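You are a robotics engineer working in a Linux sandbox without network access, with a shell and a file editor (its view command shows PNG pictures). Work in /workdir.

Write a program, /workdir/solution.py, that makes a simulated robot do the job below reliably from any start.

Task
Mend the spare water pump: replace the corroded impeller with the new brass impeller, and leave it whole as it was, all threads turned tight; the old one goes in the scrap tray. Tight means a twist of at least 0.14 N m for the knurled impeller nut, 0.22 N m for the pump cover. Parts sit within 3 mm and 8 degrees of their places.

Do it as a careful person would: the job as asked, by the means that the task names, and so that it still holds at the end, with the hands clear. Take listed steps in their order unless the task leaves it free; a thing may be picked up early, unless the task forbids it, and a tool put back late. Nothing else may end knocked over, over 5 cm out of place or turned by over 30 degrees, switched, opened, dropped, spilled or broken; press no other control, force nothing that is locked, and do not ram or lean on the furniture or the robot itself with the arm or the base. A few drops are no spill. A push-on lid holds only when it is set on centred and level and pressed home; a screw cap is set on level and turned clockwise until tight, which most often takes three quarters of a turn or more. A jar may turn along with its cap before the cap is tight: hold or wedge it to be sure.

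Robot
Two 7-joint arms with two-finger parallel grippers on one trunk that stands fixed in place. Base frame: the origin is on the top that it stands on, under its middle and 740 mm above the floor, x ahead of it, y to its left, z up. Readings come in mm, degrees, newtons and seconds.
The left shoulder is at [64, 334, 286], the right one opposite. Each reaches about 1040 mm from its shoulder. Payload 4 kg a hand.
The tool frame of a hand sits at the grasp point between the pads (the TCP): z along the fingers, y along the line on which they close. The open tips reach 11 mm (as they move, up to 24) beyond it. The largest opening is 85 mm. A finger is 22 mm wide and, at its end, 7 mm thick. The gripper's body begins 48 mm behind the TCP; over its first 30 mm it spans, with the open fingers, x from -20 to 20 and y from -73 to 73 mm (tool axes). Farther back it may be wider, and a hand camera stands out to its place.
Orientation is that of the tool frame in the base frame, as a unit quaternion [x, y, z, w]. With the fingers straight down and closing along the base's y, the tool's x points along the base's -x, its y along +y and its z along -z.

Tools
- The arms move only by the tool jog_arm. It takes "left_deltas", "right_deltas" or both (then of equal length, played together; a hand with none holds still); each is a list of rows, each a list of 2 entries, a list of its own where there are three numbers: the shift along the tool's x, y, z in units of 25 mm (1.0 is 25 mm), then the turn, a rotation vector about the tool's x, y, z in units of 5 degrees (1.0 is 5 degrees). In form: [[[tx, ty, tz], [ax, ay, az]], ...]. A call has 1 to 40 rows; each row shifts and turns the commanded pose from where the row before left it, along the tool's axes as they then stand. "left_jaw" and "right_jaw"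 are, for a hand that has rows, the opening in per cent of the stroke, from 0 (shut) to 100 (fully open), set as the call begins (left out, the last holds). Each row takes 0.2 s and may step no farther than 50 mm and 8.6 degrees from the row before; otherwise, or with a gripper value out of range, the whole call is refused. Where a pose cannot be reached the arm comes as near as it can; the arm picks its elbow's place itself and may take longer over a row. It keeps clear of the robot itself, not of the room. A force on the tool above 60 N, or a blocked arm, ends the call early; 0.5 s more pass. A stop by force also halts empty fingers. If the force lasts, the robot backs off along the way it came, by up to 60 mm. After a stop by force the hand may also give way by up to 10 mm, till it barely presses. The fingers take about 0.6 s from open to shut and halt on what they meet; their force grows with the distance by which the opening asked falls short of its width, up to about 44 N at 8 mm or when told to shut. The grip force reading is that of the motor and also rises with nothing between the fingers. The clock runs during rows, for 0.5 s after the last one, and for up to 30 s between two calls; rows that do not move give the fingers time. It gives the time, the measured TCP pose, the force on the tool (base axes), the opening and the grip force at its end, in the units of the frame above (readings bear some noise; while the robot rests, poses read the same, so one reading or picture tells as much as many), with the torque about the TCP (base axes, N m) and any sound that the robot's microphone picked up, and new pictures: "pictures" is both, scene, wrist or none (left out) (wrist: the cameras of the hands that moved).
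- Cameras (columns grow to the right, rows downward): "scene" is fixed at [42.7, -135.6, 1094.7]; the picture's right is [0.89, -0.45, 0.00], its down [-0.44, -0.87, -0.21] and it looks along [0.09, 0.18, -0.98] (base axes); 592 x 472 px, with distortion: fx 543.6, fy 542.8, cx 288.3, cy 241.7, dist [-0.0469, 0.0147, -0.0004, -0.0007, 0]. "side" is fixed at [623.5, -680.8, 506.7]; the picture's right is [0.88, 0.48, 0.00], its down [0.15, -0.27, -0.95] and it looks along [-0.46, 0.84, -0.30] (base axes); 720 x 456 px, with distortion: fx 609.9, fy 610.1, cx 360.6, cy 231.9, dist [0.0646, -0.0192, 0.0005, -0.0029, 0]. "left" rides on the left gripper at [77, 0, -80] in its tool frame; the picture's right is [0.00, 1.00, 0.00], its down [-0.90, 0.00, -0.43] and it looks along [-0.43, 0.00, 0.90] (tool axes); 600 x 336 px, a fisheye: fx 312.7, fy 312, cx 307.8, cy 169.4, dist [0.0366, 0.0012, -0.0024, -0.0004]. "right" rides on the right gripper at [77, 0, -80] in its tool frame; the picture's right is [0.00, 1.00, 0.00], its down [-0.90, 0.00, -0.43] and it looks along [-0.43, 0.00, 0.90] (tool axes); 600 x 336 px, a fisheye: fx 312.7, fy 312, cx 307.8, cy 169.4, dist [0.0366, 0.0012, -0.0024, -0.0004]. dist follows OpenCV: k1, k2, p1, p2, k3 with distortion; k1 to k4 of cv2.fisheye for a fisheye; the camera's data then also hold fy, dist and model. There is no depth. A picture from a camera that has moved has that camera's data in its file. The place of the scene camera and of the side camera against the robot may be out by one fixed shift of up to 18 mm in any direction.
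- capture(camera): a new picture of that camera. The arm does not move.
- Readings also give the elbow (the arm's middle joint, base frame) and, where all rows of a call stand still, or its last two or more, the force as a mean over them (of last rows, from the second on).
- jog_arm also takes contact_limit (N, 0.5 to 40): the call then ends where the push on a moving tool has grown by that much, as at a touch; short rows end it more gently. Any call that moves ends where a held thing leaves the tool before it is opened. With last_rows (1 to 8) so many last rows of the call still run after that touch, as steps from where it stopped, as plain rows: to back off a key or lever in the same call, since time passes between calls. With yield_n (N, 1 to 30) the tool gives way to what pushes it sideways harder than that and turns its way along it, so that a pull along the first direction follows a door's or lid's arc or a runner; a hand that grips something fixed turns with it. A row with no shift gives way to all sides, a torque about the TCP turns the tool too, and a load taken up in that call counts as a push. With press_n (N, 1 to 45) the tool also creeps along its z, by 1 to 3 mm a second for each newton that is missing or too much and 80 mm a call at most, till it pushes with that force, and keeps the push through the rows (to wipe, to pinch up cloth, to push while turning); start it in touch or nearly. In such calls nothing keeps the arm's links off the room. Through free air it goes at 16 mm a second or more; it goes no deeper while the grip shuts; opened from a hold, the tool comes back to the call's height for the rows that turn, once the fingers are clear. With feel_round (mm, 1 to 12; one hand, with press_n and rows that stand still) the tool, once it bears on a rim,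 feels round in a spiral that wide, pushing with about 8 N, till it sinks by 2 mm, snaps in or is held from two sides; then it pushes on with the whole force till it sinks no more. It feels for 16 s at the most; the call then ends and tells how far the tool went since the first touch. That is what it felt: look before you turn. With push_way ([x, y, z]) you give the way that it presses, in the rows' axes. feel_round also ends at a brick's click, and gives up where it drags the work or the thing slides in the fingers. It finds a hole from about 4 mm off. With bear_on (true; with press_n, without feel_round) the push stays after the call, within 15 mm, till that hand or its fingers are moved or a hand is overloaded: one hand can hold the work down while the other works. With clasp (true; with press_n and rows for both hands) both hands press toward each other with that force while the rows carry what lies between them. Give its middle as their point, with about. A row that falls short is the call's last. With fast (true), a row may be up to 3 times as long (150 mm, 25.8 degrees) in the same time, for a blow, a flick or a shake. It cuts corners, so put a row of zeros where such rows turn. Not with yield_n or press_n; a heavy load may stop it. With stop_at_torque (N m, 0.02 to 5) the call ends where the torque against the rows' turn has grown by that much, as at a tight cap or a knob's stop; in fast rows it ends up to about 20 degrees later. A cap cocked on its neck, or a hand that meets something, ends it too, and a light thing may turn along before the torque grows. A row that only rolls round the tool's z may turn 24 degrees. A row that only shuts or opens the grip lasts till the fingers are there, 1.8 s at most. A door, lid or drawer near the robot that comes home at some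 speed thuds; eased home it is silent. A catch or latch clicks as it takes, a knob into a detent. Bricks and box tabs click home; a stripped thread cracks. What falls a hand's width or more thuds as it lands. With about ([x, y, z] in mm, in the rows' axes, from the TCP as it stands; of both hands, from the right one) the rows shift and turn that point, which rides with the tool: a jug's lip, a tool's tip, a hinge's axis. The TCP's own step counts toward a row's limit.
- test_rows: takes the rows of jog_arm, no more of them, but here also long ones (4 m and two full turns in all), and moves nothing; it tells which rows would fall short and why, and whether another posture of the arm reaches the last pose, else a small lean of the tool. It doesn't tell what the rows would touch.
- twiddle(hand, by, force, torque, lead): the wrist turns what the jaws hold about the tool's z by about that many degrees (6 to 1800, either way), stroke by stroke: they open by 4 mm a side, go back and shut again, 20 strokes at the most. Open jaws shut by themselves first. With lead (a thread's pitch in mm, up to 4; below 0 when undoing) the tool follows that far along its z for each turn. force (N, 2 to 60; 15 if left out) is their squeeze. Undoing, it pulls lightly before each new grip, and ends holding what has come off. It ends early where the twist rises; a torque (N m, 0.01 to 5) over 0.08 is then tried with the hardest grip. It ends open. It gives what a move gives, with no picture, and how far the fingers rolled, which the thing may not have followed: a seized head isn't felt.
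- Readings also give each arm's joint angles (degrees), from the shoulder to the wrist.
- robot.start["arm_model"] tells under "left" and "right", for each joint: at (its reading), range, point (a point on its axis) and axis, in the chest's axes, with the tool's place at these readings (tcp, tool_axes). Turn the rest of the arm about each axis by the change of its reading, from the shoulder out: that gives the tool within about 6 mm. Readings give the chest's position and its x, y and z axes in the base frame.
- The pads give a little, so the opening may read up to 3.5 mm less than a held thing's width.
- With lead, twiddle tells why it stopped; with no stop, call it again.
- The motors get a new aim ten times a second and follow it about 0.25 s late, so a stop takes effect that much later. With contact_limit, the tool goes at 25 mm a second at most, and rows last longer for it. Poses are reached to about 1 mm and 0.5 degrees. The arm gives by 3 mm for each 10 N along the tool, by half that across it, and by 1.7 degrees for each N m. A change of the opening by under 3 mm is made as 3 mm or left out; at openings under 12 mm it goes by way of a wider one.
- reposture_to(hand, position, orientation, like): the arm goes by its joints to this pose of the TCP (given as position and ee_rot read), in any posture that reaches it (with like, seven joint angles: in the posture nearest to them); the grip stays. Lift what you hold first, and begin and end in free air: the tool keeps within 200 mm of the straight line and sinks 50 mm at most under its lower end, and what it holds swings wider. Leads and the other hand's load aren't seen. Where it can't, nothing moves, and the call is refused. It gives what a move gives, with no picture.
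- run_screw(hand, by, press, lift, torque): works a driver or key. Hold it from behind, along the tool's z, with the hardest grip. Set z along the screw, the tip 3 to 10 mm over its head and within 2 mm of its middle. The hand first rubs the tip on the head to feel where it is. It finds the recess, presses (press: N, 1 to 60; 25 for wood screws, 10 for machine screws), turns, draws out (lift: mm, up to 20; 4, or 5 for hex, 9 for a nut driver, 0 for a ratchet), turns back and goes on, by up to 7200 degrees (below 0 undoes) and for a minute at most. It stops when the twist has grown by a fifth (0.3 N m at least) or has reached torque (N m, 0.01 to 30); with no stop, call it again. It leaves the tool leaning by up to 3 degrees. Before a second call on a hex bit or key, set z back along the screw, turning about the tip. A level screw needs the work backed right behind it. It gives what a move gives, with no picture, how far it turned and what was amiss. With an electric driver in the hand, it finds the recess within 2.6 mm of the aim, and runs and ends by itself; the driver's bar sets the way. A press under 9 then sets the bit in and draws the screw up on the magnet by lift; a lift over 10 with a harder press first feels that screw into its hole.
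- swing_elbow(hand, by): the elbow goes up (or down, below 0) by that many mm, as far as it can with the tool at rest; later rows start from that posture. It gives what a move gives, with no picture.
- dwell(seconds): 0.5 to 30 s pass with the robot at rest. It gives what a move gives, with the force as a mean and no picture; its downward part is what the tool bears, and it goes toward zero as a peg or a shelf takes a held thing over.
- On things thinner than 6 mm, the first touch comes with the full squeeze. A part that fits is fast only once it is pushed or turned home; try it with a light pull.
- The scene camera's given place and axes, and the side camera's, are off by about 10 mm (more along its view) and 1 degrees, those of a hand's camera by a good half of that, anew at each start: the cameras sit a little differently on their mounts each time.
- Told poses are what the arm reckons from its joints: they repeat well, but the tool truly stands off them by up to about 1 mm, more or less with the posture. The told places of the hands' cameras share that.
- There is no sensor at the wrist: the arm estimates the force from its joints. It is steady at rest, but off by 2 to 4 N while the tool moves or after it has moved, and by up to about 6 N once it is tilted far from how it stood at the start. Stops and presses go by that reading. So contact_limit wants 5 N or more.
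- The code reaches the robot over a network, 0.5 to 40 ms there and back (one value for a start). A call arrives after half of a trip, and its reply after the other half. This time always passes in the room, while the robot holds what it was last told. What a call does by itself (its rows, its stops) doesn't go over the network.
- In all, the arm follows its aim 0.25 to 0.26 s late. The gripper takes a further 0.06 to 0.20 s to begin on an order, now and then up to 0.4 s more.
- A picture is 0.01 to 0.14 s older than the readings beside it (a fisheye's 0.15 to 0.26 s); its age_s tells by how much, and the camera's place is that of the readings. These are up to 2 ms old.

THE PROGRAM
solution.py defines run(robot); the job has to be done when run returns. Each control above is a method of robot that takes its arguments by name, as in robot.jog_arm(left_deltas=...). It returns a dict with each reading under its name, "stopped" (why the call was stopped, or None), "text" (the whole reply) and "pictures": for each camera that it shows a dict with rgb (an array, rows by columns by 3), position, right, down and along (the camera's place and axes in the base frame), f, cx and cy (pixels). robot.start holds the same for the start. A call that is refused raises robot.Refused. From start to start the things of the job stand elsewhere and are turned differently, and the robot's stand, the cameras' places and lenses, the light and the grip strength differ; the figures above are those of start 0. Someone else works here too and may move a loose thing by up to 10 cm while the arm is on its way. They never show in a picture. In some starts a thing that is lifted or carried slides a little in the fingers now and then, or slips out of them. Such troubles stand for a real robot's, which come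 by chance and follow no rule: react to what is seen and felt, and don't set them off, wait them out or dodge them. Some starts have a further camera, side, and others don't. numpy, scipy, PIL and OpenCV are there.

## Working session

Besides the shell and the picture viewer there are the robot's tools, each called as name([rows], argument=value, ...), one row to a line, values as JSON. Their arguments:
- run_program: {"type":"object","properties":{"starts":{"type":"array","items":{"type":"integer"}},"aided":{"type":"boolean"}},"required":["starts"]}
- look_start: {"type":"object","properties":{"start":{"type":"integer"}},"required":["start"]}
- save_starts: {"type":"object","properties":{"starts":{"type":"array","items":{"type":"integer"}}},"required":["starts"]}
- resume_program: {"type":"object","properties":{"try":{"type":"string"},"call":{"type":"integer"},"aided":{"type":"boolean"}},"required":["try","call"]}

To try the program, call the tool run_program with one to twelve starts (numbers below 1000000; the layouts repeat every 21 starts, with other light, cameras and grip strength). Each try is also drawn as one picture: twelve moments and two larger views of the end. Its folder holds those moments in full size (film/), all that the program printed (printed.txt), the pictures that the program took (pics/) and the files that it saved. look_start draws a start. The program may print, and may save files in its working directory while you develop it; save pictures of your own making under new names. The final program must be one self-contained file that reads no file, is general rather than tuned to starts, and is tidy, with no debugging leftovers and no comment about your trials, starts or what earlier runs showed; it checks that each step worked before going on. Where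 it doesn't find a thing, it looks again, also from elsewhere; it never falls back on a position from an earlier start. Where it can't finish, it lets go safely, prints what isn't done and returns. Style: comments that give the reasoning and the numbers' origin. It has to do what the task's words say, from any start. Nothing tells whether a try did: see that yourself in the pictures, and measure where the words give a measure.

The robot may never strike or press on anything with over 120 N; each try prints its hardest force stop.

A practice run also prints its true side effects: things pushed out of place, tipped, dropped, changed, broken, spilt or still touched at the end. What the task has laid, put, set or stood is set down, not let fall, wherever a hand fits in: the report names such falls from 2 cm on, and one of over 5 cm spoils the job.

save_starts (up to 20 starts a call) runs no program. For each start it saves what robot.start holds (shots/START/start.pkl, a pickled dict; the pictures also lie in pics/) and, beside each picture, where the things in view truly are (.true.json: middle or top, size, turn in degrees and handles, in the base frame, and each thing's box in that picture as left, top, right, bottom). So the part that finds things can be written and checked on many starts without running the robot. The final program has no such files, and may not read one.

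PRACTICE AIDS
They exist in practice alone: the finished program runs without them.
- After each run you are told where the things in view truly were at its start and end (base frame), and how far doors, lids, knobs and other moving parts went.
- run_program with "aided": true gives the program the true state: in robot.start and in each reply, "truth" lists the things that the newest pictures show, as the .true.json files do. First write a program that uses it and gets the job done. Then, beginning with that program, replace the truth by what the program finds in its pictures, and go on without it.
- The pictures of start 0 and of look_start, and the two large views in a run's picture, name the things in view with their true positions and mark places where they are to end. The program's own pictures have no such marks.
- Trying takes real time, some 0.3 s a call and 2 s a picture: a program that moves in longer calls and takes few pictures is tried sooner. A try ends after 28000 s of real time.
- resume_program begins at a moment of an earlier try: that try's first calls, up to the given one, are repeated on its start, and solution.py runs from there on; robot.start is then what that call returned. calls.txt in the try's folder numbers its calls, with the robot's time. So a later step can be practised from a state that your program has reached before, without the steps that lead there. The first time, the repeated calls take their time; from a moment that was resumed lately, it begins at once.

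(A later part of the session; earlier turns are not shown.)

View /workdir/v/m.png

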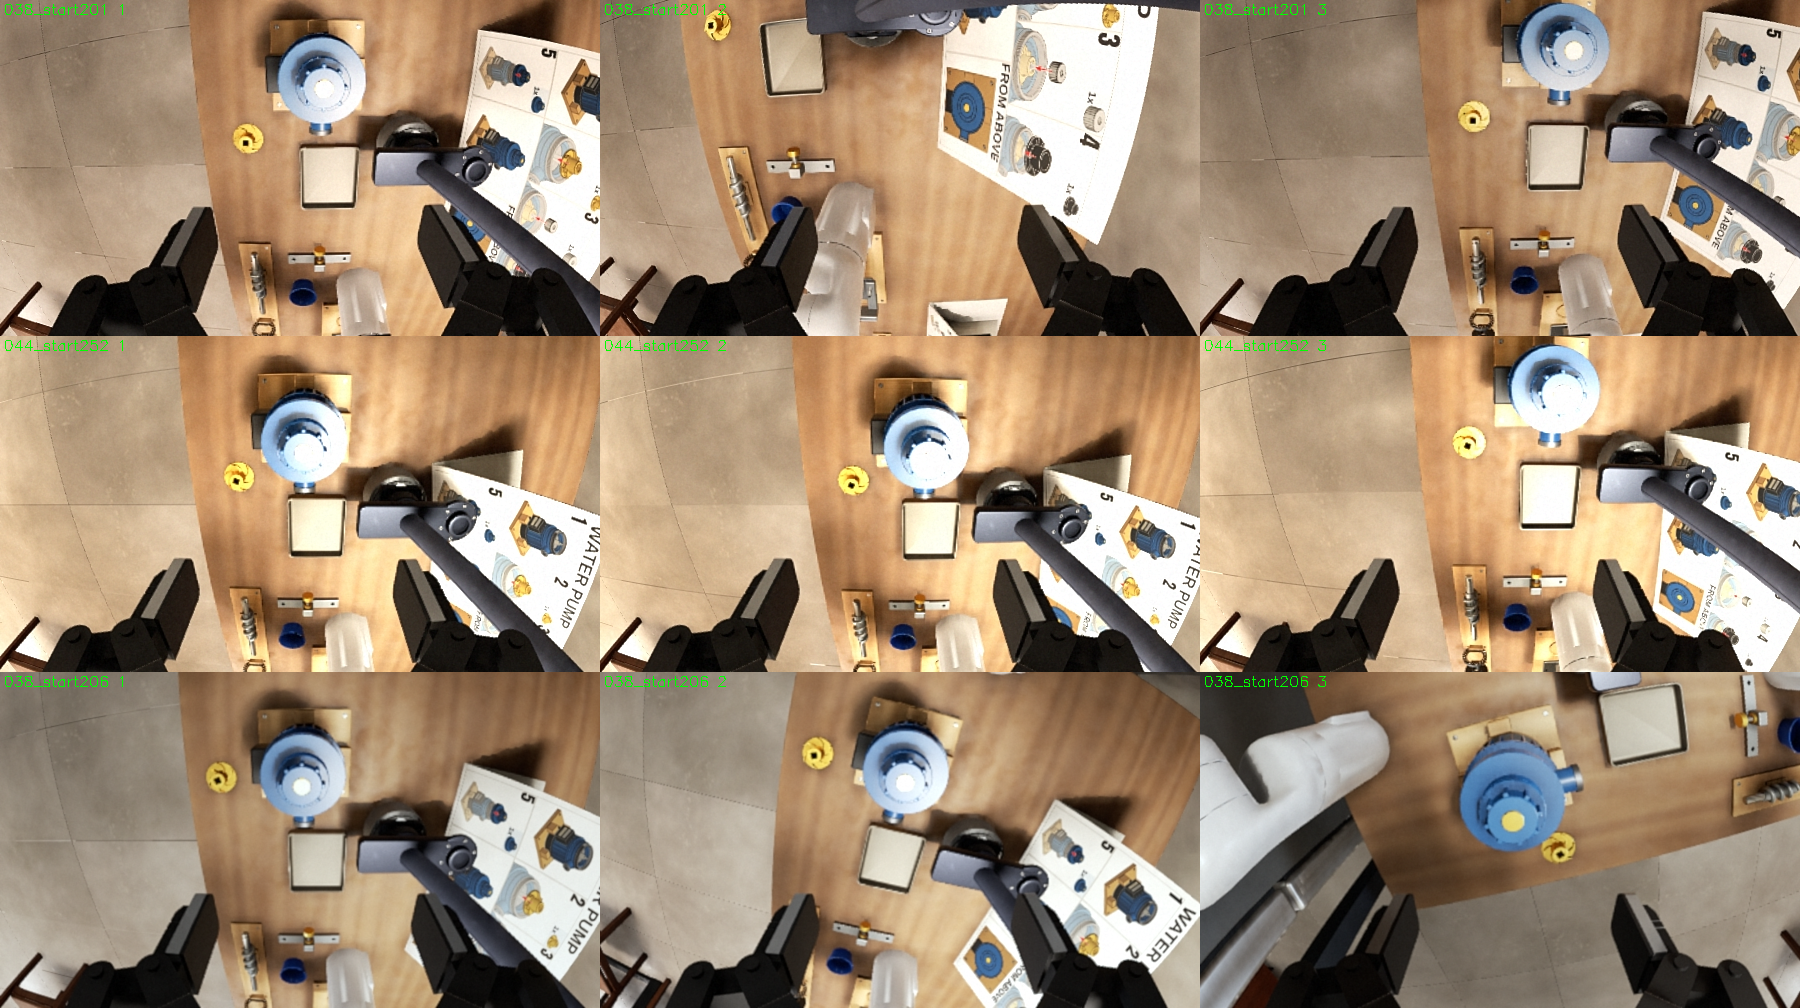

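```bash
cd /workdir && ls && wc -l src/*.py && cat src/head.py && cat build.sh
```

```text
__pycache__
build.sh
cal.py
cal2.py
col.py
data.py
dev.py
drops.py
ed.py
ev.py
lg.py
mont.py
ov.py
pics
runs
shots
show.py
slips.py
solution.py
src
src2
src_030
src_032
src_038
src_039
src_040
src_042
src_043
start0
t1.py
t10.py
t11.py
t12.py
t13.out
t13.py
t14.py
t15.out
t15.py
t16.py
t17.py
t18.py
t19.py
t2.py
t20.py
t21.py
t22.py
t23.py
t24.py
t25.py
t26.py
t27.out
t27.py
t28.out
t28.py
t29.py
t3.py
t30.py
t31.py
t32.py
t33.py
t34.py
t35.py
t35a.py
t36.py
t37.py
t38.py
t39.py
t4.py
t40.py
t41.py
t5.py
t6.py
t7.py
t8.py
t9.py
v
x_042.py
x_drop.py
x_fault.py
x_gym.py
x_head.py
x_map.py
x_post.py
  301 src/arm.py
   65 src/arm0.py
  192 src/head.py
   98 src/hook.py
  754 src/job.py
   30 src/look.py
   18 src/reach.py
  327 src/see.py
 1785 total
"""Mends the spare water pump: the corroded impeller comes out and the brass one goes in.

The pump comes apart from the top: screw cover, diffuser ring, knurled nut, impeller. The left arm
does all the work and lays the parts on bare table; the right arm is folded out of its way. Parts
are found by their outlines in the left hand's camera, which is first calibrated on the cover.
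A part that slips or is moved is looked for, taken as it lies, and stood upright again.

Lengths are in mm and angles in degrees, in the base frame, whose z = 0 is the table top. A pose of
the hand is (place of the TCP, yaw, lean): yaw is the bearing of its camera side, counted on past
a full turn, and lean tips its body toward that side. A fit tells how well the edges in a picture
follow an outline: it is 1 if they do all along it, and about 0 by chance.

The sizes of the pump, its parts and the tray were measured with the jaws, by touch and in pictures.
"""
from contextlib import suppress
from dataclasses import dataclass, field
from itertools import groupby, islice, product
from operator import itemgetter
from typing import Callable

import cv2
import numpy as np
from scipy import ndimage
from scipy.optimize import least_squares
from scipy.spatial.transform import Rotation

PUMP_RADIUS = 53
HEAD = 120          # what is higher than this lies in or on the pump's head, whose floor is at 128 and rim at 152
BOARD_TOP = 14      # the pump stands on a square board
BOARD_CORNER = 102  # from its middle
TRAY_SIZE = 118, 98
TRAY_CORNER = 77    # from its middle
TRAY_INSIDE = 55    # a part whose middle is nearer than this to the tray's lies in it
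TRAY_RIM, TRAY_FLOOR = 22, 4

HIGH = 240          # TCP height at which the fingers clear the closed pump (198) by 18
LOW = 125           # the same over the table: the cover (58) and a part hanging under the TCP (49)
SURVEY = 330        # from here the camera takes in some 400 to each side, at about 1.3 mm a pixel
LEAN = 38           # any more, and the camera would touch the table
TOPPLE = 71         # let go at up to this tilt, a part falls on its foot: its weight lies a third of the way up
TRIES = 12          # for each step; standing a part up again takes up to four

STILL = [[0, 0, 0], [0, 0, 0]]
LEVEL, UP = np.eye(3)[:2], np.eye(3)[2]
FIRST = itemgetter(0)


class Trouble(Exception):
    """The step cannot be done."""


class Slip(Trouble):
    """The part is not in the fingers."""


class Blocked(Trouble):
    """The arm did not get where it was sent."""


def wrap(angle, period=360.0):
    return (angle + period / 2) % period - period / 2


def bearing(angle):
    return np.array([np.cos(np.radians(angle)), np.sin(np.radians(angle))])


def heading(way):
    return np.degrees(np.arctan2(way[1], way[0]))


def apart(a, b):
    """Distance in the plane of the table."""
    return np.linalg.norm(np.asarray(a)[..., :2] - np.asarray(b)[..., :2], axis=-1)


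# ------------------------------------------------------------------------------------------------------- the parts

@dataclass(eq=False)
class Part:
    """A part of the pump: how it is made, and how it is believed to lie. Heights are over its foot."""
    name: str
    body: tuple               # a disc and a hub on it: radius and height of the one, radius and top of the other
    edges: list               # round edges seen from above, as (radius, height); the first lies in the top face
    under: list               # the same from below
    colour: Callable          # tests the logs of its red, green and blue (white is 5.6)
    grip: float               # height of the TCP when it is held by its hub
    width: float              # across the flats of the hub
    rim: tuple                # the other place to hold it: height, distance from its axis, width
    seat: float               # height of its foot over the table when it is home in the pump
    coloured: float = 0.9     # the share of its outline that passes the colour test
    turns: float = 0.0        # of its thread, from the start to tight
    pitch: float = 0.0
    tight: float = 0.0        # N m, from the task
    square: float = 0.0       # side of the square hole, if it has one
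    vanes: bool = False       # they thicken its disc, so that it can stand on edge

    in_pump: bool = True
    loose: bool = False       # off its thread
    fell: bool = False        # it was not set down where it lies
    place: np.ndarray = None  # of its middle, outside the pump
    ground: float = 0.0       # height of what it lies on there
    axis: np.ndarray = field(default_factory=UP.copy)  # from its foot to its top
    yaw: float = 0.0          # a yaw of the hand at which the pads meet flats; on its side, that of its axis
    seat_yaw: float = 0.0     # the same, as it has to sit in the pump

    @property
    def radius(self):
        return self.body[0]

    @property
    def top(self):
        return self.body[3]

    @property
    def tilts(self):
        """How its axis can be tilted on flat ground: on its foot, on the edges of disc and hub, on its head."""
        disc, rim, hub, top = self.body
        return [0, 90 + np.degrees(np.arctan2(disc - hub, top - rim)), 180] + [90] * self.vanes

    @property
    def tilted(self):
        return abs(self.axis[2]) < 0.99

    @property
    def propped(self):
        """It leans on something, or lies in the pump's head."""
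        return self.ground > HEAD or np.abs(bearing(self.tilts)[0] - self.axis[2]).min() > 0.01

    @property
    def standoff(self):
        """From so far back along the fingers, they are clear of it however it lies, and it is in full view."""
        return self.radius + 25

    def height(self, axis):
        """How high its middle is over the ground when its axis points that way."""
        disc, rim, hub, top = self.body
        return max(radius * np.hypot(*axis[:2]) + (top / 2 - height) * axis[2]
                   for radius, height in ((disc, 0), (disc, rim), (hub, top)))

    def postures(self, propped=False):
        """The ways its axis can point, some 15 degrees apart."""
        tilts = range(0, 181, 15) if propped else self.tilts
        return [np.r_[side * bearing(angle), up] for up, side in map(bearing, tilts)
                for angle in np.linspace(0, 360, 1 + round(23 * side), endpoint=False)]


# A difference of two logs is a ratio of colours, so these tests hold in bright and dim light alike.
# Their bounds leave room for a camera's colour cast.
def is_blue(r, g, b):
    return b > r + 0.05  # however pale under glare


def is_grey(r, g, b):
    return (abs(r - b) < 0.35) & (abs(g - r + 0.05) < 0.17)


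def is_black(r, g, b):
    return is_grey(r, g, b) & (g < 4.7)


def is_steel(r, g, b):
    return is_grey(r, g, b) & (g > 3.6)


def is_verdigris(r, g, b):
    return (g > r + 0.05) & (g > b) & (g < 5.3)


def is_brass(r, g, b):
    return (r > g - 0.08) & (g > b + 0.4) | (g > 5.3)  # yellower than wood, or white with glare


def pump_parts():
    """Each grip leaves the fingertips 2 or 3 over whatever lies under the gripped step."""
    impeller = dict(body=(26, 6, 12, 24), edges=[(5.7, 24), (26, 2)], under=[(26, 0), (5.7, 0)],
                    grip=35.5, width=22.3, rim=(3, 0, 52), seat=128, square=11, vanes=True)
    return (
        Part("pump cover", body=(47.5, 20, 20, 58), edges=[(8.5, 58), (20, 57), (47.5, 20)],
             under=[(47.5, 0), (22, 17)], colour=is_blue, grip=49, width=54.7, rim=(4, 45.5, 4), seat=140,
             turns=2, pitch=2.2, tight=0.22),
        Part("diffuser ring", body=(35, 6, 21, 30), edges=[(15, 30), (21, 30), (35, 2)],
             under=[(35, 0), (15, 0)], colour=is_black, grip=36, width=41.9, rim=(3, 0, 70), seat=140),
        Part("impeller nut", body=(11, 0, 11, 14), edges=[(11, 14), (3, 14)],
             under=[(11, 0), (3, 0)], colour=is_steel, grip=26.5, width=20.5, rim=(7, 0, 20.5), seat=152,
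             coloured=0.6, turns=6.5, pitch=1.0, tight=0.14),
        Part("corroded impeller", colour=is_verdigris, coloured=0.8, **impeller),  # the rest is rust
        Part("brass impeller", colour=is_brass, in_pump=False, **impeller))


# ---------------------------------------------------------------------------------------------------------- seeing

#!/bin/sh
# build.sh [dev [extra.py]] -> solution.py
cd /workdir
cat src/head.py src/see.py src/arm.py src/job.py > solution.py
[ "$1" = dev ] && cat src/hook.py >> solution.py
[ -n "$2" ] && cat "$2" >> solution.py
python3 -c "import ast;ast.parse(open('solution.py').read())" && wc -l solution.py
```

```bash
cd /workdir && cat src/see.py
```

```text
class View:
    """One picture, with the geometry of the camera that took it."""

    def __init__(self, picture, mount=(0, 0, 0, 0, 0, 0), shift=(0, 0)):
        """`mount` is how the camera truly sits: a shift and a turn in its own axes. `shift` is in the base frame."""
        self.picture, self.rgb = picture, picture["rgb"]
        axes = np.column_stack([picture["right"], picture["down"], picture["along"]])
        self.place = picture["position"] + axes @ mount[:3] + np.r_[shift, 0]
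        self.axes = axes @ Rotation.from_rotvec(np.radians(mount[3:])).as_matrix()
        self.focal = np.array([picture["f"], picture.get("fy", picture["f"])])
        self.middle = np.array([picture["cx"], picture["cy"]])
        self.last = np.array(self.rgb.shape[1::-1]) - 1  # the last column and row
        self.dist = np.array(picture.get("dist", [0] * 5), float)
        self.fisheye = picture.get("model") == "fisheye"

    def pixels(self, points):
        """Where points of the base frame show in the picture, by OpenCV's lens formulas."""
        x, y, z = np.moveaxis((points - self.place) @ self.axes, -1, 0)
        k, side = self.dist, np.hypot(x, y) + 1e-9
        angle = np.arctan2(side, z)
        if self.fisheye:
            scale = angle * np.polyval([*k[3::-1], 1], angle ** 2) / side
            u, v = x * scale, y * scale
        else:
            x, y = x / np.maximum(z, 1), y / np.maximum(z, 1)
            r2 = x * x + y * y
            scale = np.polyval([k[4], k[1], k[0], 1], r2)
            u = x * scale + 2 * k[2] * x * y + k[3] * (r2 + 2 * x * x)
            v = y * scale + 2 * k[3] * x * y + k[2] * (r2 + 2 * y * y)
        # Far beyond the picture's corners the formulas fold back, so such points are put outside it.
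        ahead = angle < (1.3 if self.fisheye else 0.8)
        return np.where(ahead[..., None], np.stack([u, v], -1) * self.focal + self.middle, -99)

    def pixel_size(self, xy, z):
        return np.linalg.norm(self.place - [*xy, z]) / self.focal[0]

    def plan(self, xy, z, count, cell, ways=LEVEL):
        """A plane through that point, with columns and rows along these two ways: `count` cells to each
        side of it. Gives the log of the colours, and what is in view."""
        uv = self.pixels(grid(count, cell) @ ways + [*xy, z]).astype("f4")
        rgb = cv2.remap(self.rgb, uv[..., 0], uv[..., 1], cv2.INTER_LINEAR, borderMode=cv2.BORDER_REPLICATE)
        return log_colour(rgb.astype("f4")), ((uv >= 0) & (uv <= self.last)).all(-1)

    def edges(self, xy, z, count, cell, ways=LEVEL):
        """Edges in that plane as complex numbers: twice the edge's direction as the phase, and a
        size that is near 1 for any clear edge, so glare and dim light count alike."""
        colour, seen = self.plan(xy, z, count, cell, ways)
        colour = cv2.GaussianBlur(colour, (0, 0), 0.8)
        slope = (cv2.Sobel(colour, -1, 1, 0) + 1j * cv2.Sobel(colour, -1, 0, 1)) / 8
        faint = 0.03  # a change of 3 % from cell to cell is still wood grain or noise
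        size = (np.abs(slope) ** 2).sum(-1) + 3 * faint ** 2
        return (slope ** 2).sum(-1) / size * ndimage.binary_erosion(seen, iterations=2)

    def shows(self, part, xy, z):
        """Whether the picture has the part's colour round that place, by the median of three rings."""
        ring = part.radius * bearing(np.arange(0, 360, 30)).T
        uv = self.pixels(np.insert(xy + np.concatenate([0.35 * ring, 0.6 * ring, 0.8 * ring]), 2, z, axis=1))
        u, v = np.clip(np.round(uv), 0, self.last).astype(int).T
        return part.colour(*log_colour(np.median(self.rgb[v, u], axis=0)))


def log_colour(rgb):
    return np.log(rgb + 12)  # the 12 keeps the grain of black parts small


def grid(count, cell):
    """Rows and columns of offsets (x, y), `count` cells to each side."""
    steps = np.arange(-count, count + 1) * cell
    return np.dstack(np.meshgrid(steps, steps))


def lattice(reach, cell):
    """The same as a list, from -reach to reach."""
    return grid(reach // cell, cell).reshape(-1, 2)


def circle(radius):
    """A flat shape: its points and their normals, as complex numbers."""
    normals = np.exp(2j * np.pi * np.arange(96) / 96)
    return radius * normals, normals


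def oblong(length, width, yaw):
    along = np.linspace(-0.42, 0.42, 24)  # short of the corners, which are rounded
    points = np.concatenate([length / 2 + 1j * width * along, length * along + 0.5j * width])
    normals = np.repeat([1, 1j], along.size)
    turn = np.exp(1j * np.radians(yaw))
    return np.append(points, -points) * turn, np.append(normals, normals) * turn


def agreement(edges, shape, cell):
    """For each cell, the fit of a flat shape laid round it."""
    points, normals = shape
    half = int(np.abs(points).max() / cell) + 2
    stencil = np.zeros((2 * half + 1, 2 * half + 1), complex)
    column, row = half + points.real / cell, half + points.imag / cell
    for r in (np.floor(row), np.floor(row) + 1):
        for c in (np.floor(column), np.floor(column) + 1):
            share = (1 - np.abs(row - r)) * (1 - np.abs(column - c)) / points.size
            np.add.at(stencil, (r.astype(int), c.astype(int)), share * normals ** 2)
    return sum(cv2.filter2D(pick(edges).astype("f4"), -1, pick(stencil).astype("f4"), borderType=cv2.BORDER_CONSTANT)
               for pick in (np.real, np.imag))


def peaks(fits, xy, cell, reach, most):
    """The best hilltops of a map round xy, as (fit, place). A parabola puts them between the cells."""
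    offsets, found = grid(len(fits) // 2, cell), []
    tops = (fits == ndimage.maximum_filter(fits, 7)) & (apart(offsets, (0, 0)) <= reach) & (fits > 0)
    for row, column in sorted(np.argwhere(tops), key=lambda at: -fits[tuple(at)])[:most]:
        fine = [(c - a) / (2 * (2 * b - a - c) + 1e-9)
                for a, b, c in (fits[row, column - 1:column + 2], fits[row - 1:row + 2, column])]
        found.append((float(fits[row, column]), xy + offsets[row, column] + cell * np.array(fine)))
    return found


def match(view, circles, xy, foot, reach, most=6):
    """Places near xy where an upright part shows. `circles` are its edges: (radius, height over its foot)."""
    cell = view.pixel_size(xy, foot + max(height for _, height in circles))
    count = int((reach + max(radius for radius, _ in circles)) / cell) + 4
    fits = [agreement(view.edges(xy, foot + height, count, cell), circle(radius), cell) for radius, height in circles]
    return peaks(np.mean(fits, axis=0), xy, cell, reach, most)


def match_tray(view, xy, reach):
    """The same for the scrap tray, by its rim, turned any way."""
    cell = max(view.pixel_size(xy, TRAY_RIM), 1.5)
    edges = view.edges(xy, TRAY_RIM, int((reach + TRAY_CORNER + 3) / cell) + 4, cell)
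    fits = [agreement(edges, oblong(*TRAY_SIZE, yaw), cell) for yaw in range(0, 180, 4)]
    return peaks(np.max(fits, axis=0), xy, cell, reach, 3)


def sightings(view, part, xy, foot, reach):
    """Places near xy that have an upright part's edges and colour, as (fit, place), the best first.
    A part in clear view fits by 0.6 to 0.9; glare or fingers in the way bring that down to 0.4."""
    return [(fit, place) for fit, place in match(view, part.edges, xy, foot, reach)
            if fit > 0.35 and view.shows(part, place, foot + part.top / 2)]


def square_yaw(view, xy, z, side):
    """How a square of this side round xy is turned (it repeats every 90 degrees), and how clearly, from 0 to 1."""
    cell = view.pixel_size(xy, z) / 1.5
    count = int(side / cell) + 4
    edges = view.edges(xy, z, count, cell)[apart(grid(count, cell), (0, 0)) < 0.72 * side]  # out to its corners
    total = (edges ** 2 * np.abs(edges)).sum()
    return np.degrees(np.angle(total)) / 4, np.abs(total) / ((np.abs(edges) ** 3).sum() + 1e-9)


def outline(part, axis, sight):
    """The edges of a part that show from the direction `sight`: points, from its middle, and the step at each."""
    disc, rim, hub, top = part.body
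    across = np.cross(axis, sight + 1e-6)
    across /= np.linalg.norm(across)
    turn = np.linspace(0, 2 * np.pi, 33)[:, None]
    ring = np.cos(turn) * across + np.sin(turn) * np.cross(across, axis)  # the near half comes first
    from_top, on_side = sight @ axis > 0, abs(axis[2]) < 0.9
    lines = [radius * ring + height * axis for radius, height in (part.edges if from_top else part.under)]
    for radius, low, high in ((disc, 0, rim), (hub, rim, top)):
        if on_side and high > low:  # the flanks of disc and hub, and the near half of their far ends
            flank, far_end = np.linspace(low, high, 5)[:, None] * axis, (low if from_top else high) * axis
            lines += [flank + radius * across, flank - radius * across, radius * ring[:17] + far_end]
    points = np.concatenate([line[1:] + line[:-1] for line in lines]) / 2
    steps = np.concatenate([np.diff(line, axis=0) for line in lines])
    hidden = np.zeros(len(points), bool)
    if on_side:  # a point is hidden if the ray from it to the camera runs through the part
        rays = points[:, None] + np.arange(3, 2 * disc, 2)[:, None] * sight
        height = rays @ axis
        radius = np.sqrt(np.abs((rays ** 2).sum(-1) - height ** 2))
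        inside = (np.abs(height - top / 2) < top / 2 - 0.3) & (radius < np.where(height < rim, disc, hub) - 0.8)
        hidden = inside.any(axis=1)
        hollow = slice(0 if from_top else 32 * len(part.under))  # what is in the underside shows through its mouth
        hidden[hollow] = ((radius > disc) & (height > 0.3)).any(axis=1)[hollow]
    return points[~hidden] - top / 2 * axis, steps[~hidden]


def likeness(view, part, axes, xy, offsets, ground, cell, strict=1.0):
    """The fit of a part's outline for each of its axes and each offset from xy, in the plane that faces the
    camera there. The share of the outline that lacks the part's colour is taken off, times `strict`."""
    sight = np.r_[xy, ground + part.top / 2] - view.place
    distance = np.linalg.norm(sight)
    sight, across = sight / distance, np.cross(sight, view.axes[:, 1])
    across /= np.linalg.norm(across)
    ways = np.array([across, np.cross(sight, across)])
    count = int(1.6 * (np.abs(offsets).max() + part.radius) / cell)  # out to the corners, and a little more
    plane = xy, ground + part.top / 2, count, cell, ways
    edges, onto, fits = view.edges(*plane).astype("c8"), [1, 1j] @ ways, []
    if not edges.any():  # out of view
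        return np.zeros((len(axes), len(offsets)))
    colour = part.colour(*cv2.split(cv2.GaussianBlur(view.plan(*plane)[0], (0, 0), 0.8)))
    colour = ndimage.maximum_filter(colour, 3)  # on the outline, either side may have it
    for axis in axes:
        points, steps = outline(part, axis, -sight)
        points[:, 2] += part.height(axis) - part.top / 2
        depth = 1 + np.add.outer(offsets @ sight[:2], points @ sight, dtype="f4") / distance
        at = np.add.outer(offsets @ onto[:2], points @ onto, dtype="c8") / (depth * cell) + (count + 0.5) * (1 + 1j)
        at = np.clip(at.imag.astype(int), 0, 2 * count), np.clip(at.real.astype(int), 0, 2 * count)
        way = steps @ onto - (points @ onto) * (steps @ sight) / distance + 1e-6
        length = np.abs(way)
        lack = np.maximum(part.coloured - colour[at] @ length / length.sum(), 0)
        fits.append(-(edges[at] @ (way.conj() ** 2 / length)).real / length.sum() - strict * lack)
    return np.array(fits)


def posture(views, part, xy, reach, ground, axes, trust=0.0):
    """How a part near xy lies: (fit, place, axis, ground). The two views that show it best decide, and
    since glare can take its colour away, that counts less. Up to `trust` is taken off for each of place
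    and axis, as they differ from what is believed."""
    cell = max(part.radius / 22, min(view.pixel_size(xy, ground) for view in views))
    offsets = lattice(reach, cell)
    fits = [likeness(view, part, axes, xy, offsets, ground, cell, strict=0.4) for view in views]
    fits = np.sort(fits, axis=0)[-2:].mean(axis=0)
    fits -= trust * np.add.outer(np.array(axes) @ part.axis < 0.9, apart(offsets, (0, 0)) / reach)
    axis, offset = np.unravel_index(fits.argmax(), fits.shape)
    return float(fits.max()), xy + offsets[offset], axes[axis], ground


def posture_in_head(views, part, xy):
    """The same for a part that lies any way in or on the head of a pump at xy, but for where the shaft is
    (up to 163). The head is full of edges, so all views have to agree and the colour counts in full."""
    cell, grounds = max(part.radius / 13, 1.3), np.arange(min(part.seat, 133) - 1, 166, 5)
    axes, offsets = np.array(part.postures(propped=True)), lattice(42, cell)
    fits = np.mean([[likeness(view, part, axes, xy, offsets, ground, cell) for ground in grounds]
                    for view in views], axis=0)
    middles = np.add.outer(grounds, [part.height(axis) for axis in axes])
    fits -= np.multiply.outer(middles < 165, apart(offsets, (0, 0)) < 10)
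    ground, axis, offset = np.unravel_index(fits.argmax(), fits.shape)
    return float(fits.max()), xy + offsets[offset], axes[axis], grounds[ground]


def fit_on_seat(views, part, xy):
    """The fit of a part that sits level on the axis of that pump, home or up to 20 higher."""
    cell, offsets = max(part.radius / 22, 0.7), lattice(5, 1)
    return np.mean([[likeness(view, part, [UP], xy, offsets, part.seat + rise, cell) for rise in range(0, 21, 4)]
                    for view in views], axis=0).max()


def calibrate(pictures, cover, xy):
    """Finds how the hand's camera sits, from pictures of the dot on the cover taken at several heights
    and yaws: an error of the camera turns with the hand and the dot does not. Gives the dot's place,
    the camera's mount, and in how many pictures the two agree to within 2."""
    height, guess = cover.seat + cover.top, np.r_[xy, np.zeros(6)]

    def misses(x):
        """How far each picture puts the dot from x[:2], in mm."""
        views = [(View(picture, x[2:]), dot) for picture, dot in dots]
        return np.reshape([(view.pixels(np.r_[x[:2], height]) - dot) * view.pixel_size(x[:2], height)
                           for view, dot in views], (-1, 2))

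    def misfit(x):
        # Weights: the arm's poses are good to about 0.5; the mount is told to about 5, and 0.5 degrees.
        return np.r_[misses(x).ravel() / 0.5, x[2:5] / 5, x[5:] / 0.5]

    for edges, reach in ((cover.edges, 45), (cover.edges, 20), (cover.edges[:1], 5)):  # the whole cover, then its dot
        views = [View(picture, guess[2:]) for picture in pictures]
        dots = [(view.picture, view.pixels(np.r_[place, height])) for view in views
                for _, place in match(view, edges, guess[:2], cover.seat, reach, 1)]
        for loss in ("soft_l1", "cauchy"):  # a glint taken for the dot loses its weight
            guess = least_squares(misfit, guess, loss=loss, f_scale=3).x
    return guess[:2], guess[2:], int(np.sum(apart(misses(guess), (0, 0)) < 2))


class Table:
    """A map of where the table round the pump has been seen bare."""
    COUNT, CELL = 160, 2.5  # 400 to each side

    def __init__(self, middle, feet):
        self.middle, self.places = middle, middle + grid(self.COUNT, self.CELL)
        self.bare = np.zeros(self.places.shape[:2], bool)
        # The hand gets no nearer than 100 to where the robot stands, and a part may stray by 100.
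        self.crowded = np.maximum(200 - np.min([apart(self.places, foot) for foot in feet], axis=0), 0)

    def read(self, view):
        """What a view shows well, and what of that is bare: it has no edges, and the hue of most of the wood
        near the pump. The bounds are as wide as grain and soft shadows make the wood vary."""
        colour, seen = view.plan(self.middle, 0, self.COUNT, self.CELL)
        seen &= apart(self.places, view.place) < 1.2 * view.place[2]  # a flat glance sees under things
        r, g, b = cv2.split(cv2.GaussianBlur(colour, (0, 0), 1.2))
        red, green, light = r - b, g - (r + b) / 2, (r + g + b) / 3
        wood = seen & (red > 0.28) & (apart(self.places, self.middle) < 260)
        if wood.sum() < 300:  # less than a palm of it, too little to judge its hue by
            return seen, np.zeros_like(seen)
        even = np.hypot(cv2.Sobel(light, -1, 1, 0), cv2.Sobel(light, -1, 0, 1)) / 8 < 0.07
        alike = (np.abs(red - np.median(red[wood])) < 0.17) & (np.abs(green - np.median(green[wood])) < 0.05)
        return seen, seen & even & alike

    def add(self, view):
        self.bare |= self.read(view)[1]

    def suspects(self, view, part):
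        """The middles of the squares of 40 by 40 in which a view shows some of the part's colour."""
        colour, _ = view.plan(self.middle, 0, self.COUNT, self.CELL)
        seen, bare = self.read(view)
        share = ndimage.uniform_filter((seen & ~bare & part.colour(*cv2.split(colour))).astype(float), 16)
        return self.places[::16, ::16][share[::16, ::16] > 0.02]

    def cell(self, places):
        steps = np.round((np.asarray(places)[..., :2] - self.middle) / self.CELL) + self.COUNT
        return tuple(np.clip(steps, 0, 2 * self.COUNT).astype(int).T[::-1])

    def under(self, things, margin):
        return np.any([apart(self.places, xy) < radius + margin for xy, radius, *_ in things], axis=0)

    def patches(self):
        """What is bare, without specks and slivers."""
        return ndimage.binary_opening(self.bare, iterations=3)

    def room(self, ground):
        """For each cell, how far that ground reaches all round it."""
        return ndimage.distance_transform_edt(np.pad(ground, 1))[1:-1, 1:-1] * self.CELL

    def spots(self, things, radius, near):
        """Places to lay a part, 35 or more apart: those with room for the fingers as well first, and the nearer."""
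        room, places = self.room(self.patches() & ~self.under(things, 0))[::4, ::4], self.places[::4, ::4]
        merit = np.minimum(room, radius + 35) - 0.1 * apart(places, near) - 0.3 * self.crowded[::4, ::4]
        merit[room < max(radius + 12, 38)] = -np.inf  # 38: the open fingers round the smallest parts
        while np.isfinite(merit.max()):
            best = places[np.unravel_index(merit.argmax(), merit.shape)]
            yield best
            merit[apart(places, best) < 35] = -np.inf

    def known(self, things):
        """A test for places that are 30 inside bare table or known things, so that nothing tall stands there."""
        room = self.room(self.patches() | self.under(things, 30))
        return lambda places: np.all(room[self.cell(places)] > 30)


# ---------------------------------------------------------------------------------------------------------- moving
```

```bash
cd /workdir && cat src/arm.py
```

```text
def tool_axes(yaw, lean=0.0):
    c, s = bearing(yaw)
    down = np.array([[c, s, 0], [s, -c, 0], [0, 0, -1]])
    return down @ Rotation.from_rotvec([0, -np.radians(lean), 0]).as_matrix()


def tool_pose(model, chest, joints):
    """Place and axes of a tool at these joint angles."""
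    turn, shift = np.eye(3), np.zeros(3)
    for at, point, axis, joint in zip(model["at"], model["point"], model["axis"], joints):
        one = Rotation.from_rotvec(np.radians(joint - at) * np.array(axis) / np.linalg.norm(axis)).as_matrix()
        shift = shift + turn @ (point - one @ point)
        turn = turn @ one
    return chest + turn @ model["tcp"] + shift, turn @ np.transpose(model["tool_axes"])


def backed(pose, distance):
    """The pose that lies so far back along the fingers."""
    place, yaw, lean = pose
    return place - distance * tool_axes(yaw, lean)[:, 2], yaw, lean


def tips(width):
    """How far the fingertips reach beyond the TCP at this opening: they swing on arcs, from 11 to 24."""
    return 24 - 13 * (width / 85) ** 3


def pads(width):
    """The same for where the pads bear."""
    return tips(width) - 7


def corner(angle):
    """How far a corner of the fingers, which are 22 wide, dips below that point when they slant so."""
    return np.abs(bearing(angle)) @ [7, 11]


def clearance(balls, things):
    """The least gap between balls (x, y, z, radius) and upright cylinders (place, radius, bottom, top)."""
    z, size = balls[:, 2], balls[:, 3]
    return min((np.hypot(np.maximum(apart(balls, xy) - radius, 0), z - np.clip(z, bottom, top)) - size).min()
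               for xy, radius, bottom, top in things)


@dataclass(eq=False)
class Hold:
    """How a part sits in the hand: its middle and axis in the tool's frame, and its width between the pads."""
    part: Part
    middle: np.ndarray
    axis: np.ndarray
    width: float
    room: float = 7  # between it and each pad of the open hand

    @classmethod
    def on(cls, part, axis=UP, yaw=0, lean=0):
        """The hold that a hand at this yaw and lean has on a part whose axis points that way, if any."""
        axes = tool_axes(yaw, lean)
        hold, (height, aside, width) = cls(part, None, axis @ axes, None), part.rim
        if hold.askew:  # the jaws span all of it, and it turns between them as it will
            height, width = part.top / 2, 2 * part.radius
        elif axis[2] > 0.9 or abs(hold.slant) < (97 if aside else 45):  # beyond 97 the disc is in the way of the hub
            height, aside, width = part.grip - tips(part.width) + corner(hold.slant), 0, part.width
        if width > 75 or aside and abs(hold.slant) < 140:  # the cover is too wide to span: a finger must go into it
            return None
        pinch = (height - part.top / 2) * axis
        pinch[2] = max(pinch[2], 2.5 + corner(lean) - part.height(axis))  # the fingers stay 2.5 over the ground
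        hold.middle, hold.width = [0, aside, pads(width)] - pinch @ axes, width
        return hold

    @property
    def askew(self):
        return abs(self.axis[1]) > 0.3

    @property
    def straight(self):
        return self.axis[2] < -0.99

    @property
    def jaw(self):
        return min(self.width + 2 * self.room, 85)

    @property
    def slant(self):
        """How far the part is tilted toward the camera's side when the hand is upright."""
        return 0 if self.askew else round(np.degrees(np.arctan2(self.axis[0], -self.axis[2])))

    @property
    def leans(self):
        """Those at which to let go, the better first. Taken with a lean to one side and laid with a lean to
        the other, a part is turned by 76. If that does not right it, it is set at rest on its side, or it
        would tumble on onto its head."""
        tilt = 0 if abs(self.slant) - LEAN <= TOPPLE else np.copysign(self.part.tilts[1], self.slant)
        lean = round(np.clip(tilt - self.slant, -LEAN, LEAN))
        return [lean, 0] if lean else [0]

    @property
    def carry(self):
        """The TCP height for crossing the open pump: the highest that can be under a part is the
        diffuser, at 170, and 16 are left for a part that has slid in the fingers."""
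        return self.pose((0, 0), 186, 0, 0)[0][2]

    def pose(self, xy, ground, yaw, lean):
        """The hand's pose when the part touches that ground, with its middle over xy."""
        axes = tool_axes(yaw, lean)
        return np.r_[xy, ground + self.part.height(axes @ self.axis)] - axes @ self.middle, yaw, lean

    def tipping(self, yaw, lean):
        """How far beside its place the part is let go, if it will then tip onto its foot about its lowest edge."""
        part, axis = self.part, tool_axes(yaw, lean) @ self.axis
        return axis[:2] * (part.top / 2 + part.radius * np.hypot(*axis[:2]) / (1 + axis[2])) if axis[2] > 0.5 else 0

    def balls(self, pose):
        """The open hand as balls round its told sizes: fingers and body; and last wrist, camera and part."""
        fingers = [(0, side * (self.jaw / 2 + out), z, radius) for side in (-1, 1)
                   for out, z, radius in ((3, 14, 11), (9, -10, 14), (18, -35, 17), (25, -62, 21))]
        body = [(0, 0, -62, 21), (0, 0, -105, 42), (0, 0, -150, 45)]
        balls = np.array(fingers + body + [(0, 0, -200, 60), (77, 0, -85, 30), (*self.middle, self.part.radius)])
        return np.column_stack([pose[0] + balls[:, :3] @ tool_axes(*pose[1:]).T, balls[:, 3]])

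    def sweep(self, way, loaded):
        """The same all along straight legs through these poses."""
        poses = [tuple(a + (b - a) * share for a, b in zip(*leg))
                 for leg in zip(way, way[1:]) for share in np.linspace(0, 1, 7)]
        return np.concatenate([self.balls(pose)[:None if loaded else -1] for pose in poses])


class Arm:
    """The left arm. Rows add to the commanded pose, not the measured one, so that is kept here as `aim`."""

    def __init__(self, robot):
        self.robot, self.read = robot, robot.start
        self.load = None  # a Hold
        self.aim = self.aim_axes = self.yaw = None
        self.lean = 0.0
        self.take_measured()

    @property
    def place(self):
        return np.array(self.read["left_position"], float)

    @property
    def axes(self):
        return Rotation.from_quat(self.read["left_ee_rot"]).as_matrix()

    @property
    def joints(self):
        return self.read["left_joint angles"]

    @property
    def width(self):
        return self.read["left_width"]

    @property
    def pose(self):
        return self.aim.copy(), self.yaw, self.lean

    def straight_yaw(self, xy):
        """The yaw over xy at which the wrist is in the middle of its range."""
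        return heading(np.asarray(xy[:2]) - self.robot.start["arm_model"]["left"]["point"][0][:2])

    def take_measured(self):
        """In free air, and after most stops, the arm is commanded to where it is."""
        self.aim, self.aim_axes = self.place, self.axes
        rough = self.straight_yaw(self.aim) - self.joints[6]  # tells which full turn it is in
        self.yaw = rough + wrap(heading([-self.aim_axes[1, 1], self.aim_axes[0, 1]]) - rough)

    def settle(self):
        """Lets the arm come to rest in free air. Friction leaves it within 0.6 of the commanded place;
        what is beyond that has crept into the reckoning here, and is taken out."""
        self.send([STILL])
        off = self.place - self.aim
        self.aim = self.aim + off - np.clip(off, -0.6, 0.6)

    def rows(self, way, step=48, turn=8):
        """Rows for straight legs through these poses. A row may be 50 and 8.6 degrees long, a mere roll 24."""
        place, axes, yaw, lean, rows = self.aim, self.aim_axes, self.yaw, self.lean, []
        for goal, to_yaw, to_lean in way:
            shift = np.asarray(goal, float) - place
            askew = Rotation.from_matrix(tool_axes(yaw, lean).T @ axes).as_rotvec()  # left over from a stop
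            angle = np.hypot(to_yaw - yaw, to_lean - lean) + np.degrees(np.linalg.norm(askew))
            roll = np.allclose([*shift, *askew, lean, to_lean], 0)
            count = int(np.ceil(max(np.linalg.norm(shift) / step, angle / max(turn, 23 * roll)) - 1e-6))
            for share in np.arange(1, count + 1) / count:
                then = tool_axes(yaw + (to_yaw - yaw) * share, lean + (to_lean - lean) * share)
                then = then @ Rotation.from_rotvec(askew * (1 - share)).as_matrix()
                rows.append([np.round(axes.T @ shift / count / 25, 6).tolist(),
                             np.round(np.degrees(Rotation.from_matrix(axes.T @ then).as_rotvec()) / 5, 6).tolist()])
                axes = then
            place, yaw, lean = place + shift, to_yaw, to_lean
        return rows or [STILL]

    def reaches(self, *way):
        rows = self.rows(way, step=1000, turn=20)
        if len(rows) > 40:  # short turns keep to the real path, but only 40 rows can be tested
            rows = self.rows(way, step=1000, turn=60)
        try:
            return "every row is in reach" in self.robot.test_rows(left_deltas=rows)["text"]
        except self.robot.Refused:  # longer than can be tested
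            return False

    def send(self, rows, **options):
        """Runs rows, and tells why they were stopped, if they were. Raises Slip if the load is gone."""
        for first in range(0, len(rows), 40):
            self.read = self.robot.jog_arm(left_deltas=rows[first:first + 40], **options)
            stop = self.read["stopped"] or ""
            if self.load and ("left the tool" in stop or not self.holds(self.load)):
                raise Slip(f"the {self.load.part.name} slipped from the fingers")
            if stop:
                return stop
        return ""

    def run(self, way, step, **options):
        rows = self.rows(way, step)
        place, self.yaw, self.lean = way[-1]
        self.aim, self.aim_axes = np.array(place, float), tool_axes(self.yaw, self.lean)
        return self.send(rows, **options)

    def is_off(self):
        """By more than a push of 20 N or a tight thread would deflect it."""
        turned = np.degrees(Rotation.from_matrix(self.axes.T @ self.aim_axes).magnitude())
        return np.linalg.norm(self.place - self.aim) > 6 or turned > 5

    def check(self, stop):
        """A pose out of reach is not told as a stop, so the measured pose is compared too, once the
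        arm has had time to catch up."""
        if not stop and self.is_off():
            stop = self.send([STILL] * 5)
        if stop or self.is_off():
            self.take_measured()
            raise Blocked(f"the arm did not get where it was sent ({stop or 'out of reach'})")

    def travel(self, way, **options):
        """A load goes at half speed, 120 mm/s, so that it is not flung if it slips."""
        self.check(self.run(way, 24 if self.load else 48, **options))

    def move(self, place, yaw=None, lean=None):
        self.travel([(place, self.yaw if yaw is None else yaw, self.lean if lean is None else lean)])

    def roll(self, yaw):
        self.move(self.aim, yaw)

    def slide(self, shift, step=4, force=7):
        """Moves gently by that much. True if something holds it back. The force reading wanders by
        some 4 N, so a touch counts only if a second push gets no farther."""
        goal, along = (self.aim + shift, self.yaw, self.lean), shift / (np.linalg.norm(shift) + 1e-9)
        while True:
            before = self.place
            stop = self.run([goal], step, contact_limit=force)
            short = along @ (self.aim - self.place)
            if "row's line" in stop:  # a touch, which leaves the commanded pose on the way
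                self.aim -= short * along
                if along @ (self.place - before) < 1.5:
                    return True
            elif short > 3.5 and not stop and "out of reach" not in self.read["text"]:  # touched too late for a stop
                self.move(self.aim - short * along)
                return True
            else:
                self.check(stop)
                return False

    def slide_to(self, z, **options):
        return self.slide((z - self.aim[2]) * UP, **options)

    def press(self, rows, **options):
        """Rows with a steady push. They leave the commanded pose some mm off, until `come_free`."""
        self.send(rows, **options)
        self.take_measured()

    def come_free(self, z):
        """Rises out of touch, where the commanded pose can be read off the measured one again."""
        self.send(self.rows([(np.r_[self.aim[:2], z], self.yaw, self.lean)], 15) + [STILL] * 2)
        self.take_measured()

    def holds(self, hold):
        """The pads give by some 2, and a part is up to a tenth wider at its corners than at its flats.
        One that is askew may turn to any width. Empty fingers that are shut read 3."""
        play = hold.width - 3 if hold.askew else max(3.5, hold.width / 10)
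        return self.read["left_finger_force"] > 8 and abs(self.width - hold.width) < play

    def grip(self, hold):
        self.send([STILL], left_jaw=0)
        if not self.holds(hold):
            raise Slip(f"the fingers missed the {hold.part.name}")
        self.load = hold

    def open(self, width):
        self.load = None
        self.send([STILL], left_jaw=min(width / 0.85, 100))

    def reposture(self, hand, joints, pose=None):
        """Goes to these joint angles, or to a (place, axes) in the posture nearest to them."""
        model, chest = self.robot.start["arm_model"][hand], np.array(self.read["chest position"])
        place, axes = pose or tool_pose(model, chest, joints)
        self.read = self.robot.reposture_to(hand=hand, position=place.tolist(), like=list(joints),
                                            orientation=Rotation.from_matrix(axes).as_quat().tolist())
        if self.read["stopped"]:
            raise Trouble(f"the {hand} arm was stopped ({self.read['stopped']})")


# --------------------------------------------------------------------------------------------------------- the job
```

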